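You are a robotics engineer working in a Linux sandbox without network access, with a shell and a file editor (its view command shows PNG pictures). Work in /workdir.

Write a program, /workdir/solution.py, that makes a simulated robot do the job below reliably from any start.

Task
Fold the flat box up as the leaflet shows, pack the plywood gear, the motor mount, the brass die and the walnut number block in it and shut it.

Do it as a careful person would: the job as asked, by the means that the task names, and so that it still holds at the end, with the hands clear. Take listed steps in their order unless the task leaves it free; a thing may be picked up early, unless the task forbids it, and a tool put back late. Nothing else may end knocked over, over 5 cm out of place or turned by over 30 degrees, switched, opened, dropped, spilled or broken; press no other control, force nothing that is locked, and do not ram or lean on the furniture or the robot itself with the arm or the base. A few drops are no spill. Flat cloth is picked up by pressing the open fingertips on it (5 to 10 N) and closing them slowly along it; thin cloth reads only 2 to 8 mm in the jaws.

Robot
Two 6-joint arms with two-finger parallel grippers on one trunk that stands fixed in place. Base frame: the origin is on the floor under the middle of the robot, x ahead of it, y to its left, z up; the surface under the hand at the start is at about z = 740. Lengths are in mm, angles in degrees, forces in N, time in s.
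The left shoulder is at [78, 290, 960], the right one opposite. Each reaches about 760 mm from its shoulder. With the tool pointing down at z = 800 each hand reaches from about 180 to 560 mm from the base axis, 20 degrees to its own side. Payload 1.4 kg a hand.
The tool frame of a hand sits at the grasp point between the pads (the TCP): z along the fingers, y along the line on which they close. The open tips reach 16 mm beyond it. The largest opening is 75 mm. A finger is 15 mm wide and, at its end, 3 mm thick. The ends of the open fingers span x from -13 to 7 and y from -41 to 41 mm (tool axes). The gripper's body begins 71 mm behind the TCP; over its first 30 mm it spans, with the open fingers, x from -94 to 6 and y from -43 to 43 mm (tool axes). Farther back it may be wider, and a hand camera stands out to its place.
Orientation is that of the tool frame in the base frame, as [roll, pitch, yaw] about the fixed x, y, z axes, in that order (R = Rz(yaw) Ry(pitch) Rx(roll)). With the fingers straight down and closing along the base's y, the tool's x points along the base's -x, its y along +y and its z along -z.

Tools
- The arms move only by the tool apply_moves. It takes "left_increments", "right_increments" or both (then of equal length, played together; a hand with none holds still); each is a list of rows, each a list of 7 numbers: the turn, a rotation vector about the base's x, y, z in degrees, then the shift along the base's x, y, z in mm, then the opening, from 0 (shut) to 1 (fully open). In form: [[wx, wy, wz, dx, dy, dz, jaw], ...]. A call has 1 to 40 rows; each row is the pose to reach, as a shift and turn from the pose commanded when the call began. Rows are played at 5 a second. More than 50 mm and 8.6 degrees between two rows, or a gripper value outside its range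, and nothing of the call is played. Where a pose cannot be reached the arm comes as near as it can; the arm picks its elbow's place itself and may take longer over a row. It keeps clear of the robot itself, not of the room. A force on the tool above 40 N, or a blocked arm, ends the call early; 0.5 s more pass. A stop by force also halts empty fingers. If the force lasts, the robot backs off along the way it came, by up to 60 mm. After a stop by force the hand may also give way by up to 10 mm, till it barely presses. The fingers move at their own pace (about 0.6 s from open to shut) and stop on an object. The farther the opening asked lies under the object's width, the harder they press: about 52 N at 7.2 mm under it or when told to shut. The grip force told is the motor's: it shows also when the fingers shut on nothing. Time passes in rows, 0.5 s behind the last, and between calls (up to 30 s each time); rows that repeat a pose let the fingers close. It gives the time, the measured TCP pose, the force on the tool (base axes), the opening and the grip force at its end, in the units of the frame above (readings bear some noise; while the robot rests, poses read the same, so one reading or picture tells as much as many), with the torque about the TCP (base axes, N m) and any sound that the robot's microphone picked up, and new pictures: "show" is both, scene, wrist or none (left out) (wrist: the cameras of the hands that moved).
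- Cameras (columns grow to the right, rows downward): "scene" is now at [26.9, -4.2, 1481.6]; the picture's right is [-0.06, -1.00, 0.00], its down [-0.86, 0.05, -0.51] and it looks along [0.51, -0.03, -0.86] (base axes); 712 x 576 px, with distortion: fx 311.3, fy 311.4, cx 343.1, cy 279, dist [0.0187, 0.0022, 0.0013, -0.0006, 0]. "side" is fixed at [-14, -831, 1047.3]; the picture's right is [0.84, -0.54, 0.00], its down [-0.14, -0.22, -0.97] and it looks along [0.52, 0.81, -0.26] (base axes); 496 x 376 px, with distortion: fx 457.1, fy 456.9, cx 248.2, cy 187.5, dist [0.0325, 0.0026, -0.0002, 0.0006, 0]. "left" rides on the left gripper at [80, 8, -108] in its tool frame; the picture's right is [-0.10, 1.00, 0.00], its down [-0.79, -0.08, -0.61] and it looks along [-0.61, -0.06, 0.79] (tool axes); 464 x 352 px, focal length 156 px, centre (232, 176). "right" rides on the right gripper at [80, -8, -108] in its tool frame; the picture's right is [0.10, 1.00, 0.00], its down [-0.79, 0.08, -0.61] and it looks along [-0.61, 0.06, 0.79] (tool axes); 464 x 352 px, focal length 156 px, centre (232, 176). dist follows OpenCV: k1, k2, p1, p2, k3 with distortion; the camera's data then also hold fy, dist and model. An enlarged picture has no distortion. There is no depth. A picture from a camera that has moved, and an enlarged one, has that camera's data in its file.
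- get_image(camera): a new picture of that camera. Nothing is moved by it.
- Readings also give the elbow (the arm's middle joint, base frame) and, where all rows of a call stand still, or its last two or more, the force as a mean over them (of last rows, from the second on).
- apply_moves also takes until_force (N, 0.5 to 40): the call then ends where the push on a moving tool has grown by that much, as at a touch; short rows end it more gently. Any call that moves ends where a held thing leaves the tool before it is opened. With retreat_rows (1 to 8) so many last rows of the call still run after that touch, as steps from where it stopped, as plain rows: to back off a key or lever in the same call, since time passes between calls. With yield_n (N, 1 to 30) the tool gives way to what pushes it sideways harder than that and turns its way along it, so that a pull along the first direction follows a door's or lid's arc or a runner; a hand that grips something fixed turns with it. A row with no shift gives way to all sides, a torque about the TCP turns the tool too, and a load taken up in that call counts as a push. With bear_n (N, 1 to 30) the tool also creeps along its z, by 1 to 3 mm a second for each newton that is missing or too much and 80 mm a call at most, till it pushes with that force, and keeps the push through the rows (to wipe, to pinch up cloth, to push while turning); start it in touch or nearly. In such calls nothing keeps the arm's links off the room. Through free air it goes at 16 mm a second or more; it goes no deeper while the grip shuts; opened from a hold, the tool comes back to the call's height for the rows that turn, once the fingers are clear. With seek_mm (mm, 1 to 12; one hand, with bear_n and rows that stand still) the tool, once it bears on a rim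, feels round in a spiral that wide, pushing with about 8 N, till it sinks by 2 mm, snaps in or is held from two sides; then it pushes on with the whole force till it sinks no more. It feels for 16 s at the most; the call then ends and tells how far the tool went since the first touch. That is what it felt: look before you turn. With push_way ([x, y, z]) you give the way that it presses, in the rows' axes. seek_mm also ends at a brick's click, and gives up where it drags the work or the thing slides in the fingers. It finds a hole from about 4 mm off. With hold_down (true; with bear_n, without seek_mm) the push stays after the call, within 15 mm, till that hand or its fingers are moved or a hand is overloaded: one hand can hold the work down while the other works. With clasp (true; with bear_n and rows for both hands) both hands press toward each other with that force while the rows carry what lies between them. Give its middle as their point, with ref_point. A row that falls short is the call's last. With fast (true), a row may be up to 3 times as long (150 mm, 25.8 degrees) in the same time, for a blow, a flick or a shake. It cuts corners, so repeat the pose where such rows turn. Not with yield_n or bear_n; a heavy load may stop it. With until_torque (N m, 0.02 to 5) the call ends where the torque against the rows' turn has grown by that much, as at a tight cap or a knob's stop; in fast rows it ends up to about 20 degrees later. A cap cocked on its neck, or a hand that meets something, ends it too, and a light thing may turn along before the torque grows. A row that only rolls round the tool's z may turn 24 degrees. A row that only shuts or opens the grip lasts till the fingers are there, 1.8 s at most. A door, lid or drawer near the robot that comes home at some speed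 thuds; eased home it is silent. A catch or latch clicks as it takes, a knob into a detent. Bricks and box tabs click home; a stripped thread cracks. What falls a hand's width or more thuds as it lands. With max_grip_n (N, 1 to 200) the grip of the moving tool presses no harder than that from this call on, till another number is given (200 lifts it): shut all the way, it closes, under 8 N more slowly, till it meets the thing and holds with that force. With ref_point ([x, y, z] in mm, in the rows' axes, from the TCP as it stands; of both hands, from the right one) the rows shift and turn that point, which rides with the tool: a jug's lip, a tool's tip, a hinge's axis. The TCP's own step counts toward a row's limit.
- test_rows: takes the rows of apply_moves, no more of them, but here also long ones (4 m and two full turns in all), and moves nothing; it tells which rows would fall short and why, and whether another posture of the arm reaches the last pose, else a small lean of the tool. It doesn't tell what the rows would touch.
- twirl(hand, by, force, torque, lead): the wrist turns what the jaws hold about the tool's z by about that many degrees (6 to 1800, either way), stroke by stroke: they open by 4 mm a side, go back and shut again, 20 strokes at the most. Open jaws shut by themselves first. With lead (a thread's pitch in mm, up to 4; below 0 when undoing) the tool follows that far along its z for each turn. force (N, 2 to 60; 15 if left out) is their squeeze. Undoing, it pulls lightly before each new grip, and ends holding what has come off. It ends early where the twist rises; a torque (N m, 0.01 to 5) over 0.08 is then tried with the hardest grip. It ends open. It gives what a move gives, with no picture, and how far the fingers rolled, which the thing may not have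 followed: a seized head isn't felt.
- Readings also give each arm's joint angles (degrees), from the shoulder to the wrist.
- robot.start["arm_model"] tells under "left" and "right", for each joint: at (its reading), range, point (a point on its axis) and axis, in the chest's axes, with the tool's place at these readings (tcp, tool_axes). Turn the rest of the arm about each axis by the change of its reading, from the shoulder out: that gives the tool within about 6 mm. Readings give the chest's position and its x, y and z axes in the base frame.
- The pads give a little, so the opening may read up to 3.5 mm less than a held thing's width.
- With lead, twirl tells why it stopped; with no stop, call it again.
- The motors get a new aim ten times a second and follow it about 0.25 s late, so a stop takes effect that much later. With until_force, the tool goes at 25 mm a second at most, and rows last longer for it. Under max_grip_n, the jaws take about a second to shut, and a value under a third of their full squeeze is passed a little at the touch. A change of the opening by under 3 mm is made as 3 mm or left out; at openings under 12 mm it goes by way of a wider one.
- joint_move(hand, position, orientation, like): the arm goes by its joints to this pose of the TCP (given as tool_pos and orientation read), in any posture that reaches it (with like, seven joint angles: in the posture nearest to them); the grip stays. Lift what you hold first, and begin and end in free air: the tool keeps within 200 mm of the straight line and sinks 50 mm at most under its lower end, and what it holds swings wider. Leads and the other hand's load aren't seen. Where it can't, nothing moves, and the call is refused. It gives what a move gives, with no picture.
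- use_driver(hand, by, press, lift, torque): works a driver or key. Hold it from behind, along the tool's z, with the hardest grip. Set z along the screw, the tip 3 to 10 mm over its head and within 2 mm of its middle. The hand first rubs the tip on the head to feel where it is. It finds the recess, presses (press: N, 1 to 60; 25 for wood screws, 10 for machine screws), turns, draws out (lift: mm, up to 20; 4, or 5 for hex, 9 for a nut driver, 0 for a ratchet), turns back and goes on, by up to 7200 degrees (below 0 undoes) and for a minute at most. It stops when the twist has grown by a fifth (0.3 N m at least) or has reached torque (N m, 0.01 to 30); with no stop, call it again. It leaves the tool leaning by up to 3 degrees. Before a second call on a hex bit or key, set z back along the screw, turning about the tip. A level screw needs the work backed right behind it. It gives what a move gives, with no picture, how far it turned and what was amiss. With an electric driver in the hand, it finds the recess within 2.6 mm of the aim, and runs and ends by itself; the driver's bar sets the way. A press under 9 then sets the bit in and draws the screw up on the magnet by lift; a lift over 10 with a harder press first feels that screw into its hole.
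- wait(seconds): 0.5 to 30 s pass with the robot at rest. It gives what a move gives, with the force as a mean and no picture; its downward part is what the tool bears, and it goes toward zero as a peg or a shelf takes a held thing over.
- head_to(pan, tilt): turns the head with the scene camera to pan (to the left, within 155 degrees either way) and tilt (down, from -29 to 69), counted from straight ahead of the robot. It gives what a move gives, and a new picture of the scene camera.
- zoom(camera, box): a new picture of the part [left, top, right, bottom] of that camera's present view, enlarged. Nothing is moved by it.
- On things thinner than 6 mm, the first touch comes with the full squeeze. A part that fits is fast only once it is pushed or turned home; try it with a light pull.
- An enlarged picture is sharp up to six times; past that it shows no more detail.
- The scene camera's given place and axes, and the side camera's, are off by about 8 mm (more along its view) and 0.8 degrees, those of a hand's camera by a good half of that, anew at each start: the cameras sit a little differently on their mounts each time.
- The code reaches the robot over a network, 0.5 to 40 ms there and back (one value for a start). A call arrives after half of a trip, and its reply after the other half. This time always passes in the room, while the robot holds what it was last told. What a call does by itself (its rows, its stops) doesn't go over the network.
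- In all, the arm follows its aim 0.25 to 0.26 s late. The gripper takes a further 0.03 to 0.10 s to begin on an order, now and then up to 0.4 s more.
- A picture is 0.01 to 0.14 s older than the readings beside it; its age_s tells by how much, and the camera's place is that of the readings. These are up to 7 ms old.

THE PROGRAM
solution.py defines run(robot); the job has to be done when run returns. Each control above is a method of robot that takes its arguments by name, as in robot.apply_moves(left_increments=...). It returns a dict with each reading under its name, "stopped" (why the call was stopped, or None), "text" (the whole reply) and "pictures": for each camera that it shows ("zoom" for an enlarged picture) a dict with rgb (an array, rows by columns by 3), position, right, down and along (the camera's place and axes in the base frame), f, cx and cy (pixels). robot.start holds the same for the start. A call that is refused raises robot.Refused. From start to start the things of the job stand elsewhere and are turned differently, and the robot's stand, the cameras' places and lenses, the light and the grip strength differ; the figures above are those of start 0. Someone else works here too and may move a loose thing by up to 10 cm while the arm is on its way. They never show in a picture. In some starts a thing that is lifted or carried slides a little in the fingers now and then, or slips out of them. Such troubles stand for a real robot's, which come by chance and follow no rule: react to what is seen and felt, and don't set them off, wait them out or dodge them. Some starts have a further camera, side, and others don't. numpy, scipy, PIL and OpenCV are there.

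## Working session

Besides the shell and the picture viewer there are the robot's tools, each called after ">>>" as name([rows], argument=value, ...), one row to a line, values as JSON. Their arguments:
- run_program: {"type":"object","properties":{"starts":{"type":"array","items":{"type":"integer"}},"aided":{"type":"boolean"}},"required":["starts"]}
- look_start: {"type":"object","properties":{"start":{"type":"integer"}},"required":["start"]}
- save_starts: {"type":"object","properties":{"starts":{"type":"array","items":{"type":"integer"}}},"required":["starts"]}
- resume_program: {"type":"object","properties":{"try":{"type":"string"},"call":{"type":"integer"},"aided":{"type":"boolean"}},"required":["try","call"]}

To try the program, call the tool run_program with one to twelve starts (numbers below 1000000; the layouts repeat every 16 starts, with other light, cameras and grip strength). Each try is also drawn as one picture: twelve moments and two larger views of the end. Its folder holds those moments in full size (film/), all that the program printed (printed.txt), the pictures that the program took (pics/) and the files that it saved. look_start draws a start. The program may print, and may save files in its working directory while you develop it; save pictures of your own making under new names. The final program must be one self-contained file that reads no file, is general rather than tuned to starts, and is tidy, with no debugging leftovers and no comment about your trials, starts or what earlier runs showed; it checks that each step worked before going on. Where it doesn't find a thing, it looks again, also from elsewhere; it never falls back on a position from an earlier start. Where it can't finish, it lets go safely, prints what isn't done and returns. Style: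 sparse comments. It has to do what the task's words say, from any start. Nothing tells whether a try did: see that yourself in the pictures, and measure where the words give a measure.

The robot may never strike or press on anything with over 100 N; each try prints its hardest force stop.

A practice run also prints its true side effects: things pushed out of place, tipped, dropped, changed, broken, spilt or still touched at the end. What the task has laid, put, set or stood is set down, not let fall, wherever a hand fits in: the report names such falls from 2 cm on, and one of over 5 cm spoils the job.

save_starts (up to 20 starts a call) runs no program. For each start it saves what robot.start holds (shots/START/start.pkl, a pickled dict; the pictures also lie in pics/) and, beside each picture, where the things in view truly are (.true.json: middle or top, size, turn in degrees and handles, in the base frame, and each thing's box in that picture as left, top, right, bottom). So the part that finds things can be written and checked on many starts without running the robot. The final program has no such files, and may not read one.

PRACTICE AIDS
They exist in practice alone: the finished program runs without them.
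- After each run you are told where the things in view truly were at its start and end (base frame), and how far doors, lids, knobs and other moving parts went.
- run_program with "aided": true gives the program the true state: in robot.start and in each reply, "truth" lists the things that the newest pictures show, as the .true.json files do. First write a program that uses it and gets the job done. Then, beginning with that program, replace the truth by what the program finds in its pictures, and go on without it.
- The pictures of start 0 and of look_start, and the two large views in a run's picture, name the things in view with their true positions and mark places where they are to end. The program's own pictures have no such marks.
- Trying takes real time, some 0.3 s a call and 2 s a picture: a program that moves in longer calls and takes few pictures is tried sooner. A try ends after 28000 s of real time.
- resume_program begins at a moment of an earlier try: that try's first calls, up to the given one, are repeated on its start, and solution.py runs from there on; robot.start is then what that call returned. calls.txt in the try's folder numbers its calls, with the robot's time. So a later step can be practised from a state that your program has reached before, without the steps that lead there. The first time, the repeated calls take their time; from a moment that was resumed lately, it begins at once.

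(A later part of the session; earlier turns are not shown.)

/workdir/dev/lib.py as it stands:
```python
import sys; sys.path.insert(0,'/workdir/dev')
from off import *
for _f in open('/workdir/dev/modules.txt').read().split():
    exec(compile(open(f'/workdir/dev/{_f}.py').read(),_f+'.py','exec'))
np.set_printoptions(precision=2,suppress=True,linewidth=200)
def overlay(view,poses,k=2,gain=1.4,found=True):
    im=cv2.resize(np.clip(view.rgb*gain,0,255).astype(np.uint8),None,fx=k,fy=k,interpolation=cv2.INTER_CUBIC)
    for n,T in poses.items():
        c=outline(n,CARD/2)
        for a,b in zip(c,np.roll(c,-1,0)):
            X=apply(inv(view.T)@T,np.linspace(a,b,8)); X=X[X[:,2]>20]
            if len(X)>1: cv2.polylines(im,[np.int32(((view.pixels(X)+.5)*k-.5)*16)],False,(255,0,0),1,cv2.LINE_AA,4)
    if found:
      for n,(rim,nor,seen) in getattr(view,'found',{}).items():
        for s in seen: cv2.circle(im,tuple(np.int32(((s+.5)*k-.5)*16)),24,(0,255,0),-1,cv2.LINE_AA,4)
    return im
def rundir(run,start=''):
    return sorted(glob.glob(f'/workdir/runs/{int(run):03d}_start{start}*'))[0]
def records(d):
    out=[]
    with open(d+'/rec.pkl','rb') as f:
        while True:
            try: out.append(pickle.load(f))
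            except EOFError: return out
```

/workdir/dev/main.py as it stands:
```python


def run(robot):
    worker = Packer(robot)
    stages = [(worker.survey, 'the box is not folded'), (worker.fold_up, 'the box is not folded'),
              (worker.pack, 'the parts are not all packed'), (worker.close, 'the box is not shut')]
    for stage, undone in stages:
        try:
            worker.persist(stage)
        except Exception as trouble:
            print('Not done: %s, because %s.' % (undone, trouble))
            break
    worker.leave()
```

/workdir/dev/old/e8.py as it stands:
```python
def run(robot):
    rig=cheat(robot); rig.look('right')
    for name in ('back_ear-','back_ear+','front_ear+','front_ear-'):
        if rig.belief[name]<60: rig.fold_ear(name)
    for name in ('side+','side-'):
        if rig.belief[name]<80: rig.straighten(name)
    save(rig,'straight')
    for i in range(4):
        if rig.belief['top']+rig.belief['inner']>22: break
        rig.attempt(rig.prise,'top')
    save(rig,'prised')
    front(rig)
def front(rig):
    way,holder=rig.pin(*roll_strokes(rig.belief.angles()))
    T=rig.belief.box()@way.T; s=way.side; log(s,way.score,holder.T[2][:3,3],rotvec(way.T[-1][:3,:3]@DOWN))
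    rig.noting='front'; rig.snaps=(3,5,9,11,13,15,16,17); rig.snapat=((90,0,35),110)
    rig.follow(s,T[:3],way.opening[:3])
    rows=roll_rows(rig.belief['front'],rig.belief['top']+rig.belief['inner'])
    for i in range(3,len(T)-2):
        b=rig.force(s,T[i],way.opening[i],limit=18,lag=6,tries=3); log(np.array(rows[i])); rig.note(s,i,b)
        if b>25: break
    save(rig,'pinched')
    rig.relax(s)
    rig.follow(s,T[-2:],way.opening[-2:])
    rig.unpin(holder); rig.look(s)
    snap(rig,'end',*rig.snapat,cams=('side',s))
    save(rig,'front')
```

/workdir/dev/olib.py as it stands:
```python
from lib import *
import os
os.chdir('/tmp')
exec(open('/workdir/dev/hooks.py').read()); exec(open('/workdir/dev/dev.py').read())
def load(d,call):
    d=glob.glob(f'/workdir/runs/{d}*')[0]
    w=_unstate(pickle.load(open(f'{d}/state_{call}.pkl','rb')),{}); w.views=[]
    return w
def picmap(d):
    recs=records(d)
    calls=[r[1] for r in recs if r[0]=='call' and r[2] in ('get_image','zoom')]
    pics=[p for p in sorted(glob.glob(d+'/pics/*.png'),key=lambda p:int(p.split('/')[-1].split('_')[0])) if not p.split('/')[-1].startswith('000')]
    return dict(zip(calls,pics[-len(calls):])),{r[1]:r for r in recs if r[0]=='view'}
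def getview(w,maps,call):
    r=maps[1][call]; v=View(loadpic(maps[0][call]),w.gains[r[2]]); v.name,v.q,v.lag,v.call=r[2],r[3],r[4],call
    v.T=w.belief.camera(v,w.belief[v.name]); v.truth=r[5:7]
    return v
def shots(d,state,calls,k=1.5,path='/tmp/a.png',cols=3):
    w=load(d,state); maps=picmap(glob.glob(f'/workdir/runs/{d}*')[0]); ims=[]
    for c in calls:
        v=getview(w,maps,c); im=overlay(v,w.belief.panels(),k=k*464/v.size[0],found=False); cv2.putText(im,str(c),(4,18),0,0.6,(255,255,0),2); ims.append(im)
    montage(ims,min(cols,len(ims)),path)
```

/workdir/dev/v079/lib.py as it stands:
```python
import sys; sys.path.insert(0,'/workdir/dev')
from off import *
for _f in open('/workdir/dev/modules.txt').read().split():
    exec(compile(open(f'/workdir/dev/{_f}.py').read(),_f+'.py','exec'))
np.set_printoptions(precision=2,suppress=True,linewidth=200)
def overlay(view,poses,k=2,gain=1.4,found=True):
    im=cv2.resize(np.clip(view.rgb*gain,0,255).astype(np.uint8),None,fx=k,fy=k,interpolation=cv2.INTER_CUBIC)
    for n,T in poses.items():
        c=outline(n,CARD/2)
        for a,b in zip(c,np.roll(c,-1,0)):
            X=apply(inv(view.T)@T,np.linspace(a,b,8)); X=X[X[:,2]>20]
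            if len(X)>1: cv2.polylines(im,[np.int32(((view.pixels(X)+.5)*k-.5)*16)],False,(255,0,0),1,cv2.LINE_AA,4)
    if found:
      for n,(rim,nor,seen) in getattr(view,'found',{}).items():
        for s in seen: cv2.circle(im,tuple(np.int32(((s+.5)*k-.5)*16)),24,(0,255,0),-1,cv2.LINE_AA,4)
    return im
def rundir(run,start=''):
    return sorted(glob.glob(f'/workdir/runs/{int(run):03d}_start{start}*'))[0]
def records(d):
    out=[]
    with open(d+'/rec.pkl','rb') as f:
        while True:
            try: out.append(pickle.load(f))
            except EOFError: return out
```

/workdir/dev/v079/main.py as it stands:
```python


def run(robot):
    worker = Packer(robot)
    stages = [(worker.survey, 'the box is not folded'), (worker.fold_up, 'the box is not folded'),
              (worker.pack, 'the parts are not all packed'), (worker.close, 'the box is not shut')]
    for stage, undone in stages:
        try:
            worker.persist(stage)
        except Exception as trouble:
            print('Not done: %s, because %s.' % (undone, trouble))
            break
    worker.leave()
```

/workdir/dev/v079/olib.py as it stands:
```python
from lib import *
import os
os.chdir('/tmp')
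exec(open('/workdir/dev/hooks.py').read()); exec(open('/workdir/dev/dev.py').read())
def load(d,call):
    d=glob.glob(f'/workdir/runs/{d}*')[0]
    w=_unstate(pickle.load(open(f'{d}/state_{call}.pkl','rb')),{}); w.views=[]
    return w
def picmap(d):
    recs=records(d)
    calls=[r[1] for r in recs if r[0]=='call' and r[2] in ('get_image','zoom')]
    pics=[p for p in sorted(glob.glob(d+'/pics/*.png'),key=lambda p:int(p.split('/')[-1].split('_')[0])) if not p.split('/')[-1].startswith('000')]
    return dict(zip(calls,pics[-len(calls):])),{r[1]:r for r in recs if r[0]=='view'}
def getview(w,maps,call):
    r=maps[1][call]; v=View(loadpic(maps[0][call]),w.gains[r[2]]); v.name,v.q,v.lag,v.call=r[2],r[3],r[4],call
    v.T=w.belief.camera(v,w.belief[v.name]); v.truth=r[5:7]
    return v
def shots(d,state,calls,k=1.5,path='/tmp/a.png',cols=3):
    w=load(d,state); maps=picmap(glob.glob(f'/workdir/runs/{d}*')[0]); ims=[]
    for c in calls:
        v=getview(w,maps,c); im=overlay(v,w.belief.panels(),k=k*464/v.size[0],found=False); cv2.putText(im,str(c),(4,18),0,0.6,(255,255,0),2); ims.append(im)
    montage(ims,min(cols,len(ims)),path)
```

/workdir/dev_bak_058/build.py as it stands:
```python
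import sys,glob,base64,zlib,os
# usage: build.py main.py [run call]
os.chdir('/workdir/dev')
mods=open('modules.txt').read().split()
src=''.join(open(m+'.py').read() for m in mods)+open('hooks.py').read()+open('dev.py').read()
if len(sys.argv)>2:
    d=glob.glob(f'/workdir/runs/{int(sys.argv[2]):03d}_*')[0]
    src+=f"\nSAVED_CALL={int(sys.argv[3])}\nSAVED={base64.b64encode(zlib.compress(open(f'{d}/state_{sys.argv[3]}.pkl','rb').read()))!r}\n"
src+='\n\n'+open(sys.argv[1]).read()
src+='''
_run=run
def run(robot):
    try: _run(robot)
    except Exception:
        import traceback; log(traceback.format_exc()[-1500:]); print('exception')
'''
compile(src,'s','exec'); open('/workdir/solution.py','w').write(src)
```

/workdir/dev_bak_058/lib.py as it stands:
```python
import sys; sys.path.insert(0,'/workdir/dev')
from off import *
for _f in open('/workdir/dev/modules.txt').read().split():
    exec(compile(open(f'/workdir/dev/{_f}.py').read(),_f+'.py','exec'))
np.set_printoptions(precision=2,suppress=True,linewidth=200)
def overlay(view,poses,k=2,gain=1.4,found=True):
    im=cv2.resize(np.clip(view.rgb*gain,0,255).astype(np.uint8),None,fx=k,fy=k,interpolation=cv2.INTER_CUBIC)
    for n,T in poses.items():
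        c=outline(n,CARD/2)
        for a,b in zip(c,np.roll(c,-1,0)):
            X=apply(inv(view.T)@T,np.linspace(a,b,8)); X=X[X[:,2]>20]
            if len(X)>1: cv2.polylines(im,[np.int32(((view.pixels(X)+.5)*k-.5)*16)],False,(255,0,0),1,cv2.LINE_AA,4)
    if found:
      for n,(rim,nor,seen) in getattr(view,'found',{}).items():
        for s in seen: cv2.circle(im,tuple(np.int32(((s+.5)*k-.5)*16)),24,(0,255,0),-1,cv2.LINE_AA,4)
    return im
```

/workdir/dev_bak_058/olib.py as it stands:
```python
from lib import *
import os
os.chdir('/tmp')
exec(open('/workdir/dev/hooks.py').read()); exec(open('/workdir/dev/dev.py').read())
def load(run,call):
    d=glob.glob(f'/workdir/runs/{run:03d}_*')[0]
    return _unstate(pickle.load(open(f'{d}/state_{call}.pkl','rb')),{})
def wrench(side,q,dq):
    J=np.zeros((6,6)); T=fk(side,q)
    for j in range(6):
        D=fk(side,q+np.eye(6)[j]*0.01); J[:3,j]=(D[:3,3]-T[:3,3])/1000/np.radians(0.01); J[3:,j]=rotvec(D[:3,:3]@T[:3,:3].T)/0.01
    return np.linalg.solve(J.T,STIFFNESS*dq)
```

```bash
cd /workdir/dev; export OMP_NUM_THREADS=1 OPENBLAS_NUM_THREADS=1; python3 - <<'E'
from olib import *
d=glob.glob('/workdir/runs/083*')[0]
for r in records(d):
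    if r[0]=='call' and r[1] in (134,136,137) and r[2]=='apply_moves':
        _,n,name,k,rep,before=r
        rows=np.array(k['left_increments']); print(n,len(rows),'from',before['left'][:3,3],'z',before['left'][:3,2].round(2)); 
        if n==136: print(np.round(rows[:,:6]).astype(int).tolist())
        print(rep['left_tool_pos'],rep['left_contact_force'],rep['left_joint angles'],rep['stopped'])
E
```

```text
134 21 from [500.1  14.2 883.4] z [ 0.5 -0.5 -0.8]
[661.0, 76.6, 837.7] [-4.8, 0.5, 1.6] [16.2, 54.5, 0.0, 78.8, -8.4, 87.4, 65.2] None
136 32 from [668.8  80.1 834.1] z [ 0.8 -0.3 -0.6]
[[-1, -1, 1, -13, -8, 26], [0, 0, 1, -17, -7, 2], [1, 2, 1, -21, -6, -22], [1, 2, 1, -22, -6, -29], [1, 2, 1, -22, -6, -36], [1, 2, 1, -22, -6, -43], [1, 2, 1, -22, -6, -50], [1, 2, 1, -22, -6, -57], [0, 0, 1, -11, -9, -48], [0, 0, 1, -11, -9, -51], [2, 5, 1, -29, -3, -79], [4, 9, 1, -46, 4, -108], [6, 13, 1, -63, 11, -136], [6, 12, 1, -68, 7, -109], [6, 12, 1, -75, 5, -109], [6, 11, 1, -82, 2, -108], [6, 11, 1, -90, 0, -107], [6, 11, 1, -97, -3, -107], [6, 11, 1, -104, -5, -106], [6, 11, 1, -112, -8, -106], [6, 11, 1, -119, -10, -105], [6, 11, 1, -119, -10, -105], [4, 8, 0, -103, -15, -83], [3, 6, -1, -86, -19, -61], [1, 2, -1, -74, -23, -38], [-1, -1, -1, -62, -28, -16], [-1, -1, -1, -62, -28, -9], [-1, -1, -1, -62, -27, -1], [-1, -1, -1, -62, -27, 6], [-1, -1, -1, -63, -27, 14], [-1, -1, -1, -63, -27, 21], [-1, -1, -1, -63, -27, 29]]
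[616.8, 75.3, 768.3] [-2.8, 1.1, 5.1] [18.6, 56.3, 0.0, 92.2, -20.7, 91.8, 68.1] stopped in row 19 (left hand): the force on the tool passed its limit at 40 N (the readings are from after the stop); the commanded pose is now the measured one
137 3 from [616.8  75.3 768.3] z [ 0.8 -0.2 -0.6]
[617.6, 75.7, 768.8] [-1.4, -0.5, 0.5] [18.5, 56.2, 0.0, 92.2, -20.7, 91.8, 68.1] None
```

```bash
cd /workdir/dev; ls; cat modules.txt; wc -l *.py | tail -80; cat build.py
```

```text
belief.py
build.py
calls.py
dev.py
dry.py
e1.py
e2.py
e3.py
e4.py
e5.py
e6.py
e7.py
e8.py
ed1.py
ed2.py
ed3.py
edit.py
final_v1.py
fold.py
hooks.py
kin.py
lg.py
lib.py
main.py
maps.py
model.py
modules.txt
motion.py
off.py
old
olib.py
pack.py
plan.py
planview.py
ps.py
r_all.py
r_res.py
r_short.py
replay.py
see.py
shape.py
sn.py
stress.py
strokes.py
survey.py
t2.py
t3.py
t4.py
t5.py
t6.py
t7.py
t8.py
t9.py
v079
vision.py
watch.py
kin shape model vision survey belief motion plan watch strokes fold pack
   124 belief.py
    21 build.py
    24 calls.py
   155 dev.py
    92 dry.py
    27 e1.py
    22 e2.py
    32 e3.py
     7 e4.py
    23 e5.py
    24 e6.py
    24 e7.py
    26 e8.py
    93 ed1.py
    36 ed2.py
    32 ed3.py
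     6 edit.py
  2394 final_v1.py
   270 fold.py
   108 hooks.py
   102 kin.py
    16 lg.py
    24 lib.py
    13 main.py
    20 maps.py
    96 model.py
   199 motion.py
    33 off.py
    22 olib.py
   347 pack.py
   286 plan.py
    18 planview.py
    33 ps.py
     2 r_all.py
     6 r_res.py
     3 r_short.py
    30 replay.py
     9 see.py
   134 shape.py
     5 sn.py
    30 stress.py
   268 strokes.py
   128 survey.py
     6 t2.py
    11 t3.py
    25 t4.py
     9 t5.py
    20 t6.py
    24 t7.py
     8 t8.py
     6 t9.py
   208 vision.py
   270 watch.py
  5951 total
import sys,glob,base64,zlib,os
# usage: build.py main.py [run call] ; build.py final
os.chdir('/workdir/dev')
src=''.join(open(m+'.py').read() for m in open('modules.txt').read().split())
if sys.argv[1]=='final':
    src+=open('main.py').read()
else:
    src+=open('hooks.py').read()+open('dev.py').read()
    src+='\nSAVES=[]\n'
    for run,call in zip(sys.argv[2::2],sys.argv[3::2]):
        d=glob.glob(f'/workdir/runs/{run}*')[0]
        src+=f"SAVES.append(({int(call)},{base64.b64encode(zlib.compress(open(f'{d}/state_{call}.pkl','rb').read()))!r}))\n"
    src+='\n\n'+open(sys.argv[1]).read()
    src+='''
_run=run
def run(robot):
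    try: _run(robot)
    except Exception:
        log(traceback.format_exc()[-1200:]); print('exception')
'''
compile(src,'s','exec'); open('/workdir/solution.py','w').write(src)
```

```bash
cd /workdir/dev; cat pack.py
```

```text
# Room for the parts in the box's frame, clear of the ears, the wings and the flap.
CELLS = [(u, v, CARD / 2) for u in (-38, 22) for v in (-36, 36)]
OPEN_BOX = {**dict.fromkeys(CREASES, 88), 'back': 38, 'lid': 0}
PACKING_LOW, PACKING_HIGH = vec(-75, -77, -99), vec(60, 77, 99)


def grasp_poses(places, yaws, pitch):
    """Tool poses [place, yaw] for gripping a part whose underside lies at these places."""
    tip = np.asarray(places, float)[:, None] + (10 + 3 * abs(np.sin(np.radians(pitch)))) * UP
    return tip_poses(turns(2, yaws) @ ry(pitch) @ DOWN, tip) @ pose(p=(0, 0, 7))


def rake_stroke(angles, name, part, pulls, costs, hooked):
    """The shut fingers reach out over a part, hook its far edge or its hole or else press on its top, and draw it along the table."""
    R, half = leanings(66, 30000, 4)[0], PARTS[name] / 2
    pull, cost = np.resize(pulls, (len(R), 3)), np.resize(costs, len(R))
    way = pull / np.linalg.norm(pull, axis=1, keepdims=True)
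    outward = -(R[:, :2, 2] * way[:, :2]).sum(1) > np.maximum((0.87 if hooked else 0.5) * np.linalg.norm(R[:, :2, 2], axis=1), 0.3)
    R, pull, cost, way = R[outward], pull[outward], cost[outward], way[outward] @ part[:3, :3]
    beyond = 12 + (half[0] + 0 * way[:, 0] if name in ROUND else (half[:2] / (np.abs(way[:, :2]) + 1e-6)).min(1))
    beyond[::2] *= name != 'motor mount'
    tip = -way * beyond[:, None] * hooked
    points = SHUT_FINGERS @ np.swapaxes(part[:3, :3].T @ R, 1, 2) + tip[:, None]
    radius = np.hypot(points[..., 0], points[..., 1])
    over = radius < half[0] + 2 if name in ROUND else (np.abs(points[..., :2]) < half[:2]).all(-1) & (radius > 11 * (name == 'motor mount'))
    depth = np.minimum(np.where(over, points[..., 2], 99).min(1) - lowest_tip(R), 11)
    T = tip_poses(R, apply(part, tip + (2 * half[2] - depth - lowest_tip(R))[:, None] * UP))
    T = np.stack([lifted(T, z * UP + k * pull) for z, k in ((50, 0), (9, 0), (3, 0), (0, 0), (0, 0), (0, 1), (0, 1), (6, 0.9), (50, 0.9))], 1)
    cost += (11 - depth) / 2 + 10 * (1 - np.abs(way).max(1)) * (name not in ROUND)
    keep = (depth > 3) | (not hooked)
    return Stroke(T[keep], 0, shapes_of(angles, [{}]), vec(0, 0, 0, 0, 1, 1, 1, 0, 0) * (2 if hooked else 9), (), cost[keep])


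def descent(T):
    return [lifted(T, z * UP) for z in (9, 5, 2, 0, 0)]


def part_rim(name):
    half = PARTS[name] / 2
    if name in ROUND:
        return turns(2, np.arange(0, 360, 30))[:, :, 0] * half[0]
    return half * np.array([(x, y, 0) for x in (-1, 0, 1) for y in (-1, 0, 1)])


def arm_reach(points):
    return np.min([np.linalg.norm((points - arm_root(side))[..., :2], axis=-1) for side in SIGN], 0)


class Packer(Folder):
    placed, missed = False, UP

    def is_packed(self, name):
        return name in self.room.blocks and block_gap(
            apply(inv(self.belief.box()) @ self.part_pose(name), part_rim(name)), PACKING_LOW, PACKING_HIGH).max() < 0

    def picks(self, name, box, angles):
        """Ways of gripping a part, for each tilt of the hand and each of the part's widths."""
        shapes = shapes_of(angles, [{}])
        for pitch in (0, 12, -12, 24, -24, 35, -35, 45, -45):
            for width, yaws in ([(PARTS[name][0], np.arange(0, 360, 7.5))] if name in ROUND else zip(PARTS[name][1::-1], ((0, 180), (90, 270)))):
                T = inv(box) @ self.part_pose(name) @ grasp_poses([(0, 0, 0)], yaws, pitch)[0]
                stroke = Stroke(np.stack([hover(T, 75), T], 1), min(width + 22, 75), shapes, 0, ('base',), abs(pitch) / 7 + width / 15)
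                yield pitch, width, self.room.ways(stroke, box, touched=(name,))

    def transfer_ways(self, name, places, cost, goal=None):
        """The best ways of taking a part and of putting it at any of these places, square to the box.
        With a goal, the hand must get at it again when the box stands open there."""
        box, best = self.belief.box(), (-np.inf, None)
        now = panel_poses(np.eye(4), self.belief.angles())
        later = now if goal is None else panel_poses(inv(box) @ goal, OPEN_BOX)
        shapes = {key: np.stack([now[key]] * 3 + [later[key]]) for key in PANELS}
        yaws = np.arange(0, 360, 22.5 if name in ROUND else 90)
        for pitch, width, picks in self.picks(name, box, self.belief.angles()):
            if not picks or picks[0].score + 14 < best[0]:
                continue
            rims = part_rim(name) @ np.swapaxes(box[:3, :3] @ turns(2, yaws + 90 * (width > PARTS[name][1])), 1, 2)
            gap = self.room.gap(places[:, None, None] + rims + 5 * UP, (name,)).min(-1)
            T = lifted(grasp_poses(apply(inv(box), places), yaws, pitch)[gap > 3], 0.5 * UP)
            costs = (cost[:, None] + np.maximum(12 - gap, 0) / 2)[gap > 3]
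            openings = np.minimum(width + vec(10, 10, 10, 10 if goal is None else 28), 75)
            stroke = Stroke(np.stack([hover(T, 90), hover(T, 30), T, T], 1), openings, shapes, 0, ('base',), costs + abs(pitch) / 7)
            for put in self.room.ways(stroke, box, sorted({pick.side for pick in picks}), touched=(name,)):
                pick = next(pick for pick in picks if pick.side == put.side)
                if pick.score + put.score > best[0]:
                    best = pick.score + put.score, (pick, put)
        return best[1]

    def close_in(self, name, way):
        """Brings the hand over a part and gives how the part is seen to lie from there, compared with what was thought.
        A part that has been found again where it was last missed is only hidden."""
        self.make_room(way)
        self.go(way)
        thought = self.part_pose(name)
        place = thought[:3, 3]
        if not (self.spot(name, self.picture(way.side), place, 30, 0.55) or np.linalg.norm(place - self.missed) < 12
                or self.spot(name, self.close_up(place + vec(120, 120, 0) * [[1], [-1]]), place, 110)):
            del self.room.blocks[name]
            self.missed = place
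            raise Mishap('the %s is not where it was' % name)
        self.missed = UP
        seen = min((self.part_pose(name) @ pose(rz(a)) for a in (0, 180)), key=lambda T: strides(T, thought, 1, 1))
        seen = pose(thought[:3, :3], seen[:3, 3]) if name in ROUND else seen
        if strides(seen, thought, 18, 14) > 1:
            raise Mishap('the %s has been moved' % name)
        return seen @ inv(thought)

    def transfer(self, name, pick, put, packing):
        side, arm, box = pick.side, self.arms[pick.side], self.belief.box()
        width, grasp = put.opening[0] - 10, inv(self.part_pose(name)) @ box @ pick.T[1]
        T = self.close_in(name, pick) @ box @ pick.T
        self.follow(side, [T[0], *descent(T[1])], pick.opening[0], max_grip_n=200)
        self.play({side: [T[1]] * 5}, {side: 0})
        del self.room.blocks[name]
        self.carried = side, T
        holding = lambda: width - 8 < arm.width < width + 4
        if not holding():
            raise Mishap('the %s is not in the jaws' % name)
        self.follow(side, T[0])
        self.make_room(put)
        self.go(put, opening=0)
        if packing:
            self.look(side)
        T = (self.belief.box() if packing else box) @ put.T
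        self.follow(side, [T[1], *descent(T[2])], mm=12)
        if not holding():
            raise Mishap('the %s has slipped' % name)
        self.carried = None
        self.set_part(name, lifted(T[2] @ inv(grasp), -0.5 * UP))
        self.play({side: [T[2]] * 4}, {side: put.opening[0] / 75})
        self.follow(side, T[[1, 0]])
        self.spot(name, self.picture(side), self.part_pose(name)[:3, 3], 25)

    def awkwardness(self, name, places):
        """How much too far off, or too close to other things, a part would lie at these places."""
        wanting = (arm_reach(places) - 520, 1.5 * (105 - self.room.gap(places + 160 * UP)),
                   90 - card_gap(places + 70 * UP, self.belief.panels()), (50 - self.room.gap(places + 9 * UP, (name,))) / 2)
        return np.maximum(wanting, 0).sum(0)

    def rake_way(self, name):
        """A way of drawing a part to where it is easier to grip."""
        box, T = self.belief.box(), self.part_pose(name)
        pulls = np.concatenate([turns(2, np.arange(0, 360, 10))[:, :, 0] * length for length in (30, 65)])
        rims = apply(T, part_rim(name)) + 9 * UP + pulls[:, None] * vec(0, 0.5, 1)[:, None, None, None]
        gaps = np.minimum(np.minimum(self.room.gap(rims, (name,)), card_gap(rims, self.belief.panels())), self.room.inset(rims)).min(2)
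        gain = self.awkwardness(name, T[:3, 3]) - self.awkwardness(name, T[:3, 3] + pulls)
        good = (gaps[1:] > np.minimum(gaps[0], 8)).all(0) & (gain > 0.4 * np.linalg.norm(pulls, axis=1))
        for hooked in (True, False) * bool(good.any()):
            stroke = rake_stroke(self.belief.angles(), name, inv(box) @ T, pulls[good] @ box[:3, :3], -gain[good] / 8, hooked)
            if ways := self.room.ways(stroke, box, tried=90, touched=(name,)):
                return ways[0]

    def rake(self, name, way):
        T = self.belief.box() @ way.T
        T = self.close_in(name, way) @ T
        self.follow(way.side, T, 0, way.pushes, mm=8)
        place = self.part_pose(name)[:3, 3] + (T[5] - T[4])[:3, 3] / 2
        del self.room.blocks[name]
        self.spot(name, self.picture(way.side), place, 55, 0.6)

    def handle(self, action, name, way, *more):
        self.tries['handle', name] += 1
        if self.tries['handle', name] > 16:
            raise Trouble('the %s can not be brought to its place' % name)
        try:
            action(name, way, *more)
        except Mishap:
            if self.carried and self.arms[way.side].width < 20:
                self.last_seen[name] = self.arms[way.side].tool()[:3, 3] * (1, 1, 0) + TABLE_Z * UP
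            self.withdraw()
            self.disturb()
            self.measure(way.side)
        self.seek()

    def seek(self):
        """Looks for the parts that are missing, with the arms in other places each time."""
        for turn in range(8):
            self.check_things()
            for name in PARTS:
                for near in (self.belief.box()[:3, 3], self.last_seen.get(name, vec(600, 0, TABLE_Z))):
                    if name not in self.room.blocks and turn:
                        self.spot(name, self.close_up(near + vec(170, 170, 0) * [[1], [-1]]), near, 220)
            missing = [name for name in PARTS if name not in self.room.blocks]
            if not missing:
                return
            side = self.glance(apply(inv(self.belief.box()), self.last_seen.get(missing[0], vec(550, 100, TABLE_Z))) * (turn % 4 > 1)) if turn % 2 else None
            if side:
                self.spot(missing[0], self.picture(side), self.arms[side].tool()[:3, 3], 250)
            else:
                for side in SIGN:
                    self.park(side, parks=np.roll(PARKS[::-1], -turn, 0))
        raise Trouble('the %s is not to be seen' % missing[0])

    def set_aside(self, name, goal, plans, shunned=UP):
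        """Puts a part at a handy place on the table where there is room left, well away from a shunned point."""
        spots = plan_grid((450, 0), (280, 700), 14, TABLE_Z).reshape(-1, 3)
        distance = np.linalg.norm(spots - self.part_pose(name)[:3, 3], axis=1)
        keep = (self.room.inset(spots) > 42) & (arm_reach(spots) < 600) & (spots[:, 0] > 230) & (distance > 40)
        keep &= (np.linalg.norm(spots - shunned, axis=1) > 200) & (self.room.gap(spots + 160 * UP) > 105)
        spots, distance = spots[keep], distance[keep]
        room = np.minimum(self.room_left(spots + 3 * UP, goal, plans) - 50, self.room.gap(spots + 5 * UP, (name,)) - 46)
        cost = distance / 100 + np.maximum(25 - room, 0) / 6 + np.maximum(arm_reach(spots) - 530, 0) / 10
        order = [i for i in np.argsort(cost) if room[i] > 0]
        order = order[:6] + order[6:200:10]
        if ways := order and self.transfer_ways(name, spots[order], cost[order], goal):
            self.handle(self.transfer, name, *ways, False)
        return bool(ways)

    def draw_nearer(self, name):
        if way := self.rake_way(name):
            self.handle(self.rake, name, way)
        return bool(way)

    def bring_near(self, name, goal, plans=()):
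        return self.set_aside(name, goal, plans) or self.draw_nearer(name)

    def pack_one(self, name):
        shifts = np.array([(du, dv, 0) for du in (-5, 0, 5) for dv in (-6, 0, 6)])
        places = apply(self.belief.box(), (np.array(CELLS)[:, None] + shifts).reshape(-1, 3))
        if ways := self.transfer_ways(name, places, np.tile(np.linalg.norm(shifts, axis=1) / 3, len(CELLS))):
            self.handle(self.transfer, name, *ways, True)
        return bool(ways)

    def nearest_first(self, names):
        return sorted(names, key=lambda name: arm_reach(self.part_pose(name)[:3, 3]))

    def pack(self):
        self.seek()
        while left := self.nearest_first(name for name in PARTS if not self.is_packed(name)):
            if any(map(self.pack_one, left)) or any(self.bring_near(name, self.belief.box()) for name in left):
                self.room.margin = 10
            elif self.room.margin > 0:
                self.room.margin -= 5
            else:
                raise Trouble('the %s can not be reached' % left[0])

    def carry_way(self, goal):
        box, angles = self.belief.box(), self.belief.angles()
        path = np.array([blend(box, goal, t) for t in (0, 0, 0, 0.25, 0.5, 0.75, 1, 1, 1)])
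        rims = rim_points(panel_poses(path[2:7], angles), PANELS)[0][:, ::2]
        gaps = self.room.gap(rims).min(1)
        if gaps[1:].min() < min(gaps[0] - 2, 10):
            return None
        strokes = [carry_stroke(angles, name, roll) for name in SIDES if angles[name] > 55 for roll in (-10, 5)] or [slide_stroke(angles)]
        return max((way for stroke in strokes for way in self.room.ways(stroke, path)), key=lambda way: way.score, default=None)

    def places_for_box(self):
        """Poses in front of the robot at which the box's base is on the table and the blank clear of everything, the likely ones first."""
        x, y, heading = (a.ravel() for a in np.meshgrid(np.arange(320, 500, 20), np.arange(-240, 120, 20), np.arange(50, 111, 6)))
        boxes = poses_of(turns(2, heading), np.c_[x, y, 0 * x + FLOOR_Z])
        corners = outline('base') @ np.swapaxes(boxes[:, :3, :3], 1, 2) + boxes[:, None, :3, 3]
        gap = self.room.gap(rim_points(panel_poses(boxes, self.belief.angles()), PANELS)[0][:, ::4]).min(1)
        inset = self.room.inset(corners).min(1)
        cost = np.hypot(np.hypot((x - 400) / 35, (y + 70) / 70), (heading - 82) / 12) + np.maximum(70 - gap, 0) / 30 + np.maximum(25 - inset, 0) / 20
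        return [boxes[i] for i in np.argsort(cost) if gap[i] > 15 and inset[i] > -5]

    def best_places(self, urgency):
        """Poses for the box, with the ways of carrying it there and of as many coming steps as can be done there."""
        coming, found, hard = coming_steps(self.belief.angles(), self.tries), [], []
        here = self.belief.box()
        for count, box in enumerate([here] + self.places_for_box()[:240]):
            most = max([len(plans) for _, _, plans, _ in found], default=1)
            if any(i < most and not self.plan(coming[i][1], box) for i in hard):
                continue
            carry = box is here or self.carry_way(box)
            plans = list(takewhile(bool, (self.plan(choices, box) for _, choices in coming))) if carry else []
            if carry and len(plans) < len(coming):
                hard = [len(plans)] + [i for i in hard if i != len(plans)]
            if plans:
                scores = [min(plan[0] / (len(plan) - 1), 8) for plan in plans]
                found.append((10 * len(plans) + min(scores) + np.mean(scores) + urgency * scores[0] + 2 * (box is here), box, plans, carry))
            if sum(len(plans) == len(coming) for _, _, plans, _ in found) >= 5:
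                break
        return sorted(found, key=lambda item: -item[0])

    def room_left(self, points, goal, ways):
        """How far points just above the table are from the box on its way to a goal, and from the hands on theirs."""
        box, angles = self.belief.box(), self.belief.angles()
        gaps = [card_gap(points, panel_poses(blend(box, goal, t), angles)) for t in np.linspace(0, 1, 6)]
        for way in ways:
            step, ball = np.nonzero(way.balls[..., 2] - RADII < TABLE_Z + 30)
            gaps.append((np.linalg.norm(points[:, None, :2] - way.balls[step, ball, :2], axis=-1) - RADII[ball]).min(1, initial=999))
        return np.min(gaps, 0)

    def is_awkward(self, name, goal):
        """Whether a part would be hard to grip with the box standing open at a goal."""
        with self.room.without(set(PARTS) - {name}):
            return not any(picks and picks[0].score > -13 for *_, picks in self.picks(name, goal, OPEN_BOX))

    def clear_for(self, goal, ways):
        """Sets aside the parts that would be in the way of the box or the hands, and fetches those that would be out of reach."""
        in_way = lambda name: self.room_left(apply(self.part_pose(name), part_rim(name)) + 3 * UP, goal, ways).min() < 12
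        while due := self.nearest_first(name for name in self.wanted if in_way(name) or self.is_awkward(name, goal)):
            place = self.part_pose(due[0])[:3, 3]
            crowd = [name for name in self.nearest_first(PARTS) if 0 < np.linalg.norm(self.part_pose(name)[:3, 3] - place) < 190]
            if not any(self.bring_near(name, goal, ways) for name in due) and not any(self.set_aside(name, goal, ways, place) for name in crowd):
                break
        return not any(map(in_way, self.wanted))

    def relocate(self, step):
        """Sets aside the parts that are in the way and slides the box to where the hands can get at this step and those after it."""
        self.tries['relocate', step] += 1
        if self.tries['relocate', step] > 5:
            raise Trouble('there is no place where the hands can get at the box')
        if self.wanted:
            self.seek()
        with self.room.without(PARTS):
            places = self.best_places(self.tries['relocate', step] ** 2 / 2)
        for _, goal, plans, carry in places[:6]:
            ways = [way for plan in plans for way in plan[1:]] + [carry] * (carry is not True)
            if self.clear_for(goal, ways) and (way := carry is True or self.carry_way(goal)):
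                if way is not True:
                    self.attempt(self.carry, {side: (self.belief[side], 5) for side in SIDES if self.belief[side] > 55}, way, goal)
                self.placed = strides(self.belief.box(), goal, 25, 7) < 1
                return

    def fold_up(self):
        while steps := next_steps(self.belief.angles(), self.tries):
            if is_latched(self.belief.angles()) and self.clicks < 2 and self.tries['roll', 'front'] < 3:
                steps = [('roll', 'front')]
            ready = self.placed or steps[0][1] in SIDES or self.tries['relocate', steps[0]] > 1
            if not (ready and self.take(steps)):
                self.relocate(steps[0])

    def close(self):
        self.wanted, step = (), ('shut', 'lid')
        for name in PARTS:
            self.room.blocks.pop(name, None)
        while not is_shut(self.belief.angles()):
            if not self.take([step]):
                self.relocate(step)
        if not self.in_sight:
            raise Mishap('the box is not to be seen')

    def persist(self, stage):
        """Runs a stage, and takes it up again after a mishap between its steps."""
        for turn in range(7):
            try:
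                if turn:
                    self.withdraw()
                    self.disturb()
                    self.measure('right')
                return stage()
            except (Mishap, self.robot.Refused) as mishap:
                reason = mishap
        raise Trouble(reason)
```

```bash
cd /workdir/dev; cat motion.py; cat main.py; cat e8.py
```

```text
class Trouble(Exception):
    pass


class Mishap(Trouble):
    """A step went wrong, but can be tried again."""


class Shortfall(Mishap):
    """The arm has not followed its rows, though nothing was in its way."""


def blend(A, B, t):
    return pose(rot(rotvec(B[:3, :3] @ A[:3, :3].T) * t) @ A[:3, :3], A[:3, 3] * (1 - t) + B[:3, 3] * t)


def strides(A, B, mm, degrees):
    return max(np.linalg.norm(B[:3, 3] - A[:3, 3]) / mm, np.linalg.norm(rotvec(B[:3, :3] @ A[:3, :3].T)) / degrees)


def line(A, B, mm, degrees, least=1):
    n = int(np.ceil(max(strides(A, B, mm, degrees), least, 1)))
    return [blend(A, B, (i + 1) / n) for i in range(n)]


def measured_pose(reading, side):
    return pose(Rotation.from_euler('xyz', reading[side + '_orientation'], degrees=True).as_matrix(), reading[side + '_tool_pos'])


class Arm:
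    """Keeps the commanded pose and learns how far each joint trails it through friction."""
    most_lean, in_step = 7.5, True

    def __init__(self, side, belief, reading):
        self.side, self.belief = side, belief
        self.read(reading)
        self.restart()
        self.command = measured_pose(reading, side)
        self.weights = np.array([np.diag([2.0, 60.0, 4.0])] * 6)
        self.sums = np.array([W @ (band, slope, 0) for W, band, slope in
                              zip(self.weights, (0.3, 1.3, 1.1, 1.1, 0.8, 0.7), (0, 0.12, 0.2, 0, 0, 0))])

    def read(self, reading):
        self.q = np.delete(np.array(reading[self.side + '_joint angles'], float), 2)
        self.width = reading[self.side + '_gripper_width']

    def restart(self):
        self.aim, self.way, self.jaw = self.q.copy(), np.zeros(6), min(self.width / 75, 1)
        self.push, self.load = np.zeros(3), np.zeros(6)

    def lag(self):
        return self.q - ik(self.side, self.command)[0]

    def features(self, q, way):
        return np.c_[-way, -way * joint_loads(self.side, q), np.ones(6)]

    def expected_lag(self, q, way):
        return (self.features(q, way) * np.linalg.solve(self.weights, self.sums[..., None])[..., 0]).sum(1)

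    def learn(self, moved):
        self.in_step &= np.abs((self.lag() - self.expected_lag(self.q, self.way)) * moved).max() < 2.5
        for j, (f, lag) in enumerate(zip(self.features(self.q, self.way), self.lag())):
            if moved[j] and self.in_step:
                self.weights[j] += 4 * np.outer(f, f)
                self.sums[j] += 4 * f * lag

    def tool(self):
        return true_tool(self.side, self.belief[self.side], self.q, self.lag())

    def aimed(self):
        return true_tool(self.side, self.belief[self.side], self.aim, -self.way)

    def joints(self, T, way=np.zeros(6)):
        q = ik(self.side, T)[0]
        for _ in range(3):
            q = ik(self.side, T @ inv(true_tool(self.side, self.belief[self.side], q, -way)) @ fk(self.side, q))[0]
        return q

    def insist(self, goal, limit, upward=True):
        """Leans harder toward a pose, up to this force. Gives how far the fingertips are from it."""
        give = compliance(self.side, self.aim)[:, :3]
        error = apply(goal, TIP) - apply(self.tool(), TIP)
        if error[2] > 0 and not upward:
            self.load[2] = error[2] = 0
        distance = np.linalg.norm(error) + 1e-6
        softness = 1000 * (give.T * STIFFNESS) @ np.radians(give) + 0.7 * np.eye(3)
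        self.load[:3] += np.linalg.solve(softness, error) * max(1 - 1.5 / distance, 0)
        self.load /= max(1, np.linalg.norm(self.load) / limit, np.abs(give @ self.load[:3]).max() / self.most_lean)
        return distance

    def commands(self, path, pushes):
        """For each true pose, what to command so that the tips get there despite friction, and push as asked."""
        commands, self.run = [], np.zeros(6)
        for T, push in zip(path, pushes):
            change = self.joints(T, self.way) - self.aim
            way = np.where(np.abs(change) > 0.08, np.sign(change), self.way)
            self.run = np.where(way == self.way, self.run, 0) + np.abs(change)
            self.way, self.aim, self.push = way, self.joints(T, way), push
            lean = compliance(self.side, self.aim) @ (self.load + np.r_[push, 0, 0, 0])
            q = self.aim - self.expected_lag(self.aim, way) + lean / max(1, np.abs(lean).max() / self.most_lean)
            q = np.clip(q, Q_LOW + 1.5, Q_HIGH - 1.5)
            q[2] = max(q[2], FORE_BEND + 3)
            commands.append(fk(self.side, q))
        return commands


class Rig:
    """The robot, with poses given and told as they truly are."""
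    carried, clicks = None, 0

    def __init__(self, robot):
        self.robot = robot
        self.gains = {name: colour_gains(name, robot.start['pictures'][name]) for name in ('scene', 'left', 'right')}
        self.belief = Belief()
        self.arms = {side: Arm(side, self.belief, robot.start) for side in SIGN}
        self.reply = robot.start

    def view(self, name, picture):
        view = View(picture, self.gains[name])
        view.name = name
        if name in SIGN:
            view.q, view.lag = self.arms[name].q, self.arms[name].lag()
        view.T = self.belief.camera(view, self.belief[name])
        return view

    def picture(self, name):
        return self.view(name, self.robot.get_image(camera=name)['pictures'][name])

    def zoomed(self, name, box):
        return self.view(name, self.robot.zoom(camera=name, box=[int(b) for b in box])['pictures']['zoom'])

    def play(self, paths, jaws=None, pushes=None, free=False, **options):
        """Runs true tool poses, five a second. A jaw is one opening or one for each pose."""
        count = max(len(path) for path in paths.values())
        padded = lambda items: list(items) + [items[-1]] * (count - len(items))
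        steps = {}
        for side, path in paths.items():
            arm = self.arms[side]
            openings = padded(np.atleast_1d((jaws or {}).get(side, arm.jaw)))
            forces = padded(np.atleast_2d((pushes or {}).get(side, np.zeros(3))))
            steps[side] = list(zip(arm.commands(padded(path), forces), openings))
        for _ in range(12):
            steps = self.send(self.short_rows(steps), options)
            if not steps:
                break
        if free:
            for side in paths:
                self.arms[side].learn(self.arms[side].run > 2.5)

    def settle(self, side):
        """Makes the pose that a hand has got to its commanded one."""
        arm = self.arms[side]
        arm.command = measured_pose(self.reply, side)
        with suppress(self.robot.Refused):
            self.reply = self.robot.joint_move(hand=side, position=self.reply[side + '_tool_pos'], orientation=self.reply[side + '_orientation'])
            arm.in_step = True
        arm.read(self.reply)
        arm.restart()

    def short_rows(self, steps):
        rows = {side: [(self.arms[side].command, None)] for side in steps}
        for step in zip(*steps.values()):
            last = [items[-1][0] for items in rows.values()]
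            n = max(1, int(np.ceil(max(strides(A, B, 48, 8.3) for A, (B, _) in zip(last, step)))))
            for items, A, (B, jaw) in zip(rows.values(), last, step):
                items += [(blend(A, B, (k + 1) / n), jaw) for k in range(n)]
        return {side: items[1:] for side, items in rows.items()}

    def send(self, rows, options):
        """Plays as many rows as fit in a call and gives those that are left. Card that yields between the jaws
        is reported as lost; that only interrupts a move, unless a part is being carried."""
        arguments, done = {}, 40
        for side, items in rows.items():
            arm = self.arms[side]
            R, p = arm.command[:3, :3], arm.command[:3, 3]
            arguments[side + '_increments'] = [np.r_[rotvec(T[:3, :3] @ R.T), T[:3, 3] - p, np.clip(jaw, 0, 1)].tolist() for T, jaw in items[:done]]
            arm.command, arm.jaw = items[:done][-1]
        self.reply = self.robot.apply_moves(**arguments, **options)
        for arm in self.arms.values():
            arm.read(self.reply)
        stop = self.reply['stopped']
        self.clicks += len(re.findall('click', self.reply['text']))
        if not stop and 'out of reach' in self.reply['text']:
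            for side in rows:
                self.settle(side)
            raise Shortfall('a pose is out of reach')
        if not stop:
            return {side: items[done:] for side, items in rows.items() if items[done:]}
        wanted = {side: rows.get(side) or [(arm.command, arm.jaw)] for side, arm in self.arms.items()}
        for side, arm in self.arms.items():
            arm.command, arm.in_step = measured_pose(self.reply, side), False
        if self.carried or 'left the tool' not in stop:
            for arm in self.arms.values():
                arm.restart()
            raise Shortfall(stop) if 'blocked;' in stop else Mishap(stop)
        done, count = int(re.search(r'\d+', stop + '1').group()) - 1, max(map(len, wanted.values()))
        return {side: (items + items[-1:] * count)[min(done, count - 1):count] for side, items in wanted.items()}


def run(robot):
    worker = Packer(robot)
    stages = [(worker.survey, 'the box is not folded'), (worker.fold_up, 'the box is not folded'),
              (worker.pack, 'the parts are not all packed'), (worker.close, 'the box is not shut')]
    for stage, undone in stages:
        try:
            worker.persist(stage)
        except Exception as trouble:
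            print('Not done: %s, because %s.' % (undone, trouble))
            break
    worker.leave()
def run(robot):
    w = restore(robot)
    go = w.go
    def bad(*a, **k):
        go(*a, **k)
        if w.carried: raise Mishap('test')
    w.go = bad
    for name in ('motor mount', 'brass die'):
        log(w.set_aside(name, w.belief.box(), ()), w.robot.truth[name]['centre'])
    sd = w.set_down
    def fail(side, turn):
        if turn < 3: raise Mishap('no')
        sd(side, turn)
    w.set_down = fail
    log(w.set_aside('plywood gear', w.belief.box(), ()), w.robot.truth['plywood gear']['centre'])
    w.go = go
    way = w.rake_way('walnut number block')
    log(way and way.pushes[:, 2])
    name = 'walnut number block'
    box, T = w.belief.box(), w.part_pose(name)
    pulls = np.array([(-60, -20, 0), (-55, -35, 0.)])
    stroke = rake_stroke(w.belief.angles(), name, inv(box) @ T, pulls @ box[:3, :3], np.zeros(2), False)
    ways = w.room.ways(stroke, box, tried=90, touched=(name,))
    log(len(ways), w.robot.truth[name]['centre'])
    if ways:
        w.handle(w.rake, name, ways[0]); log(w.robot.truth[name]['centre'])
```

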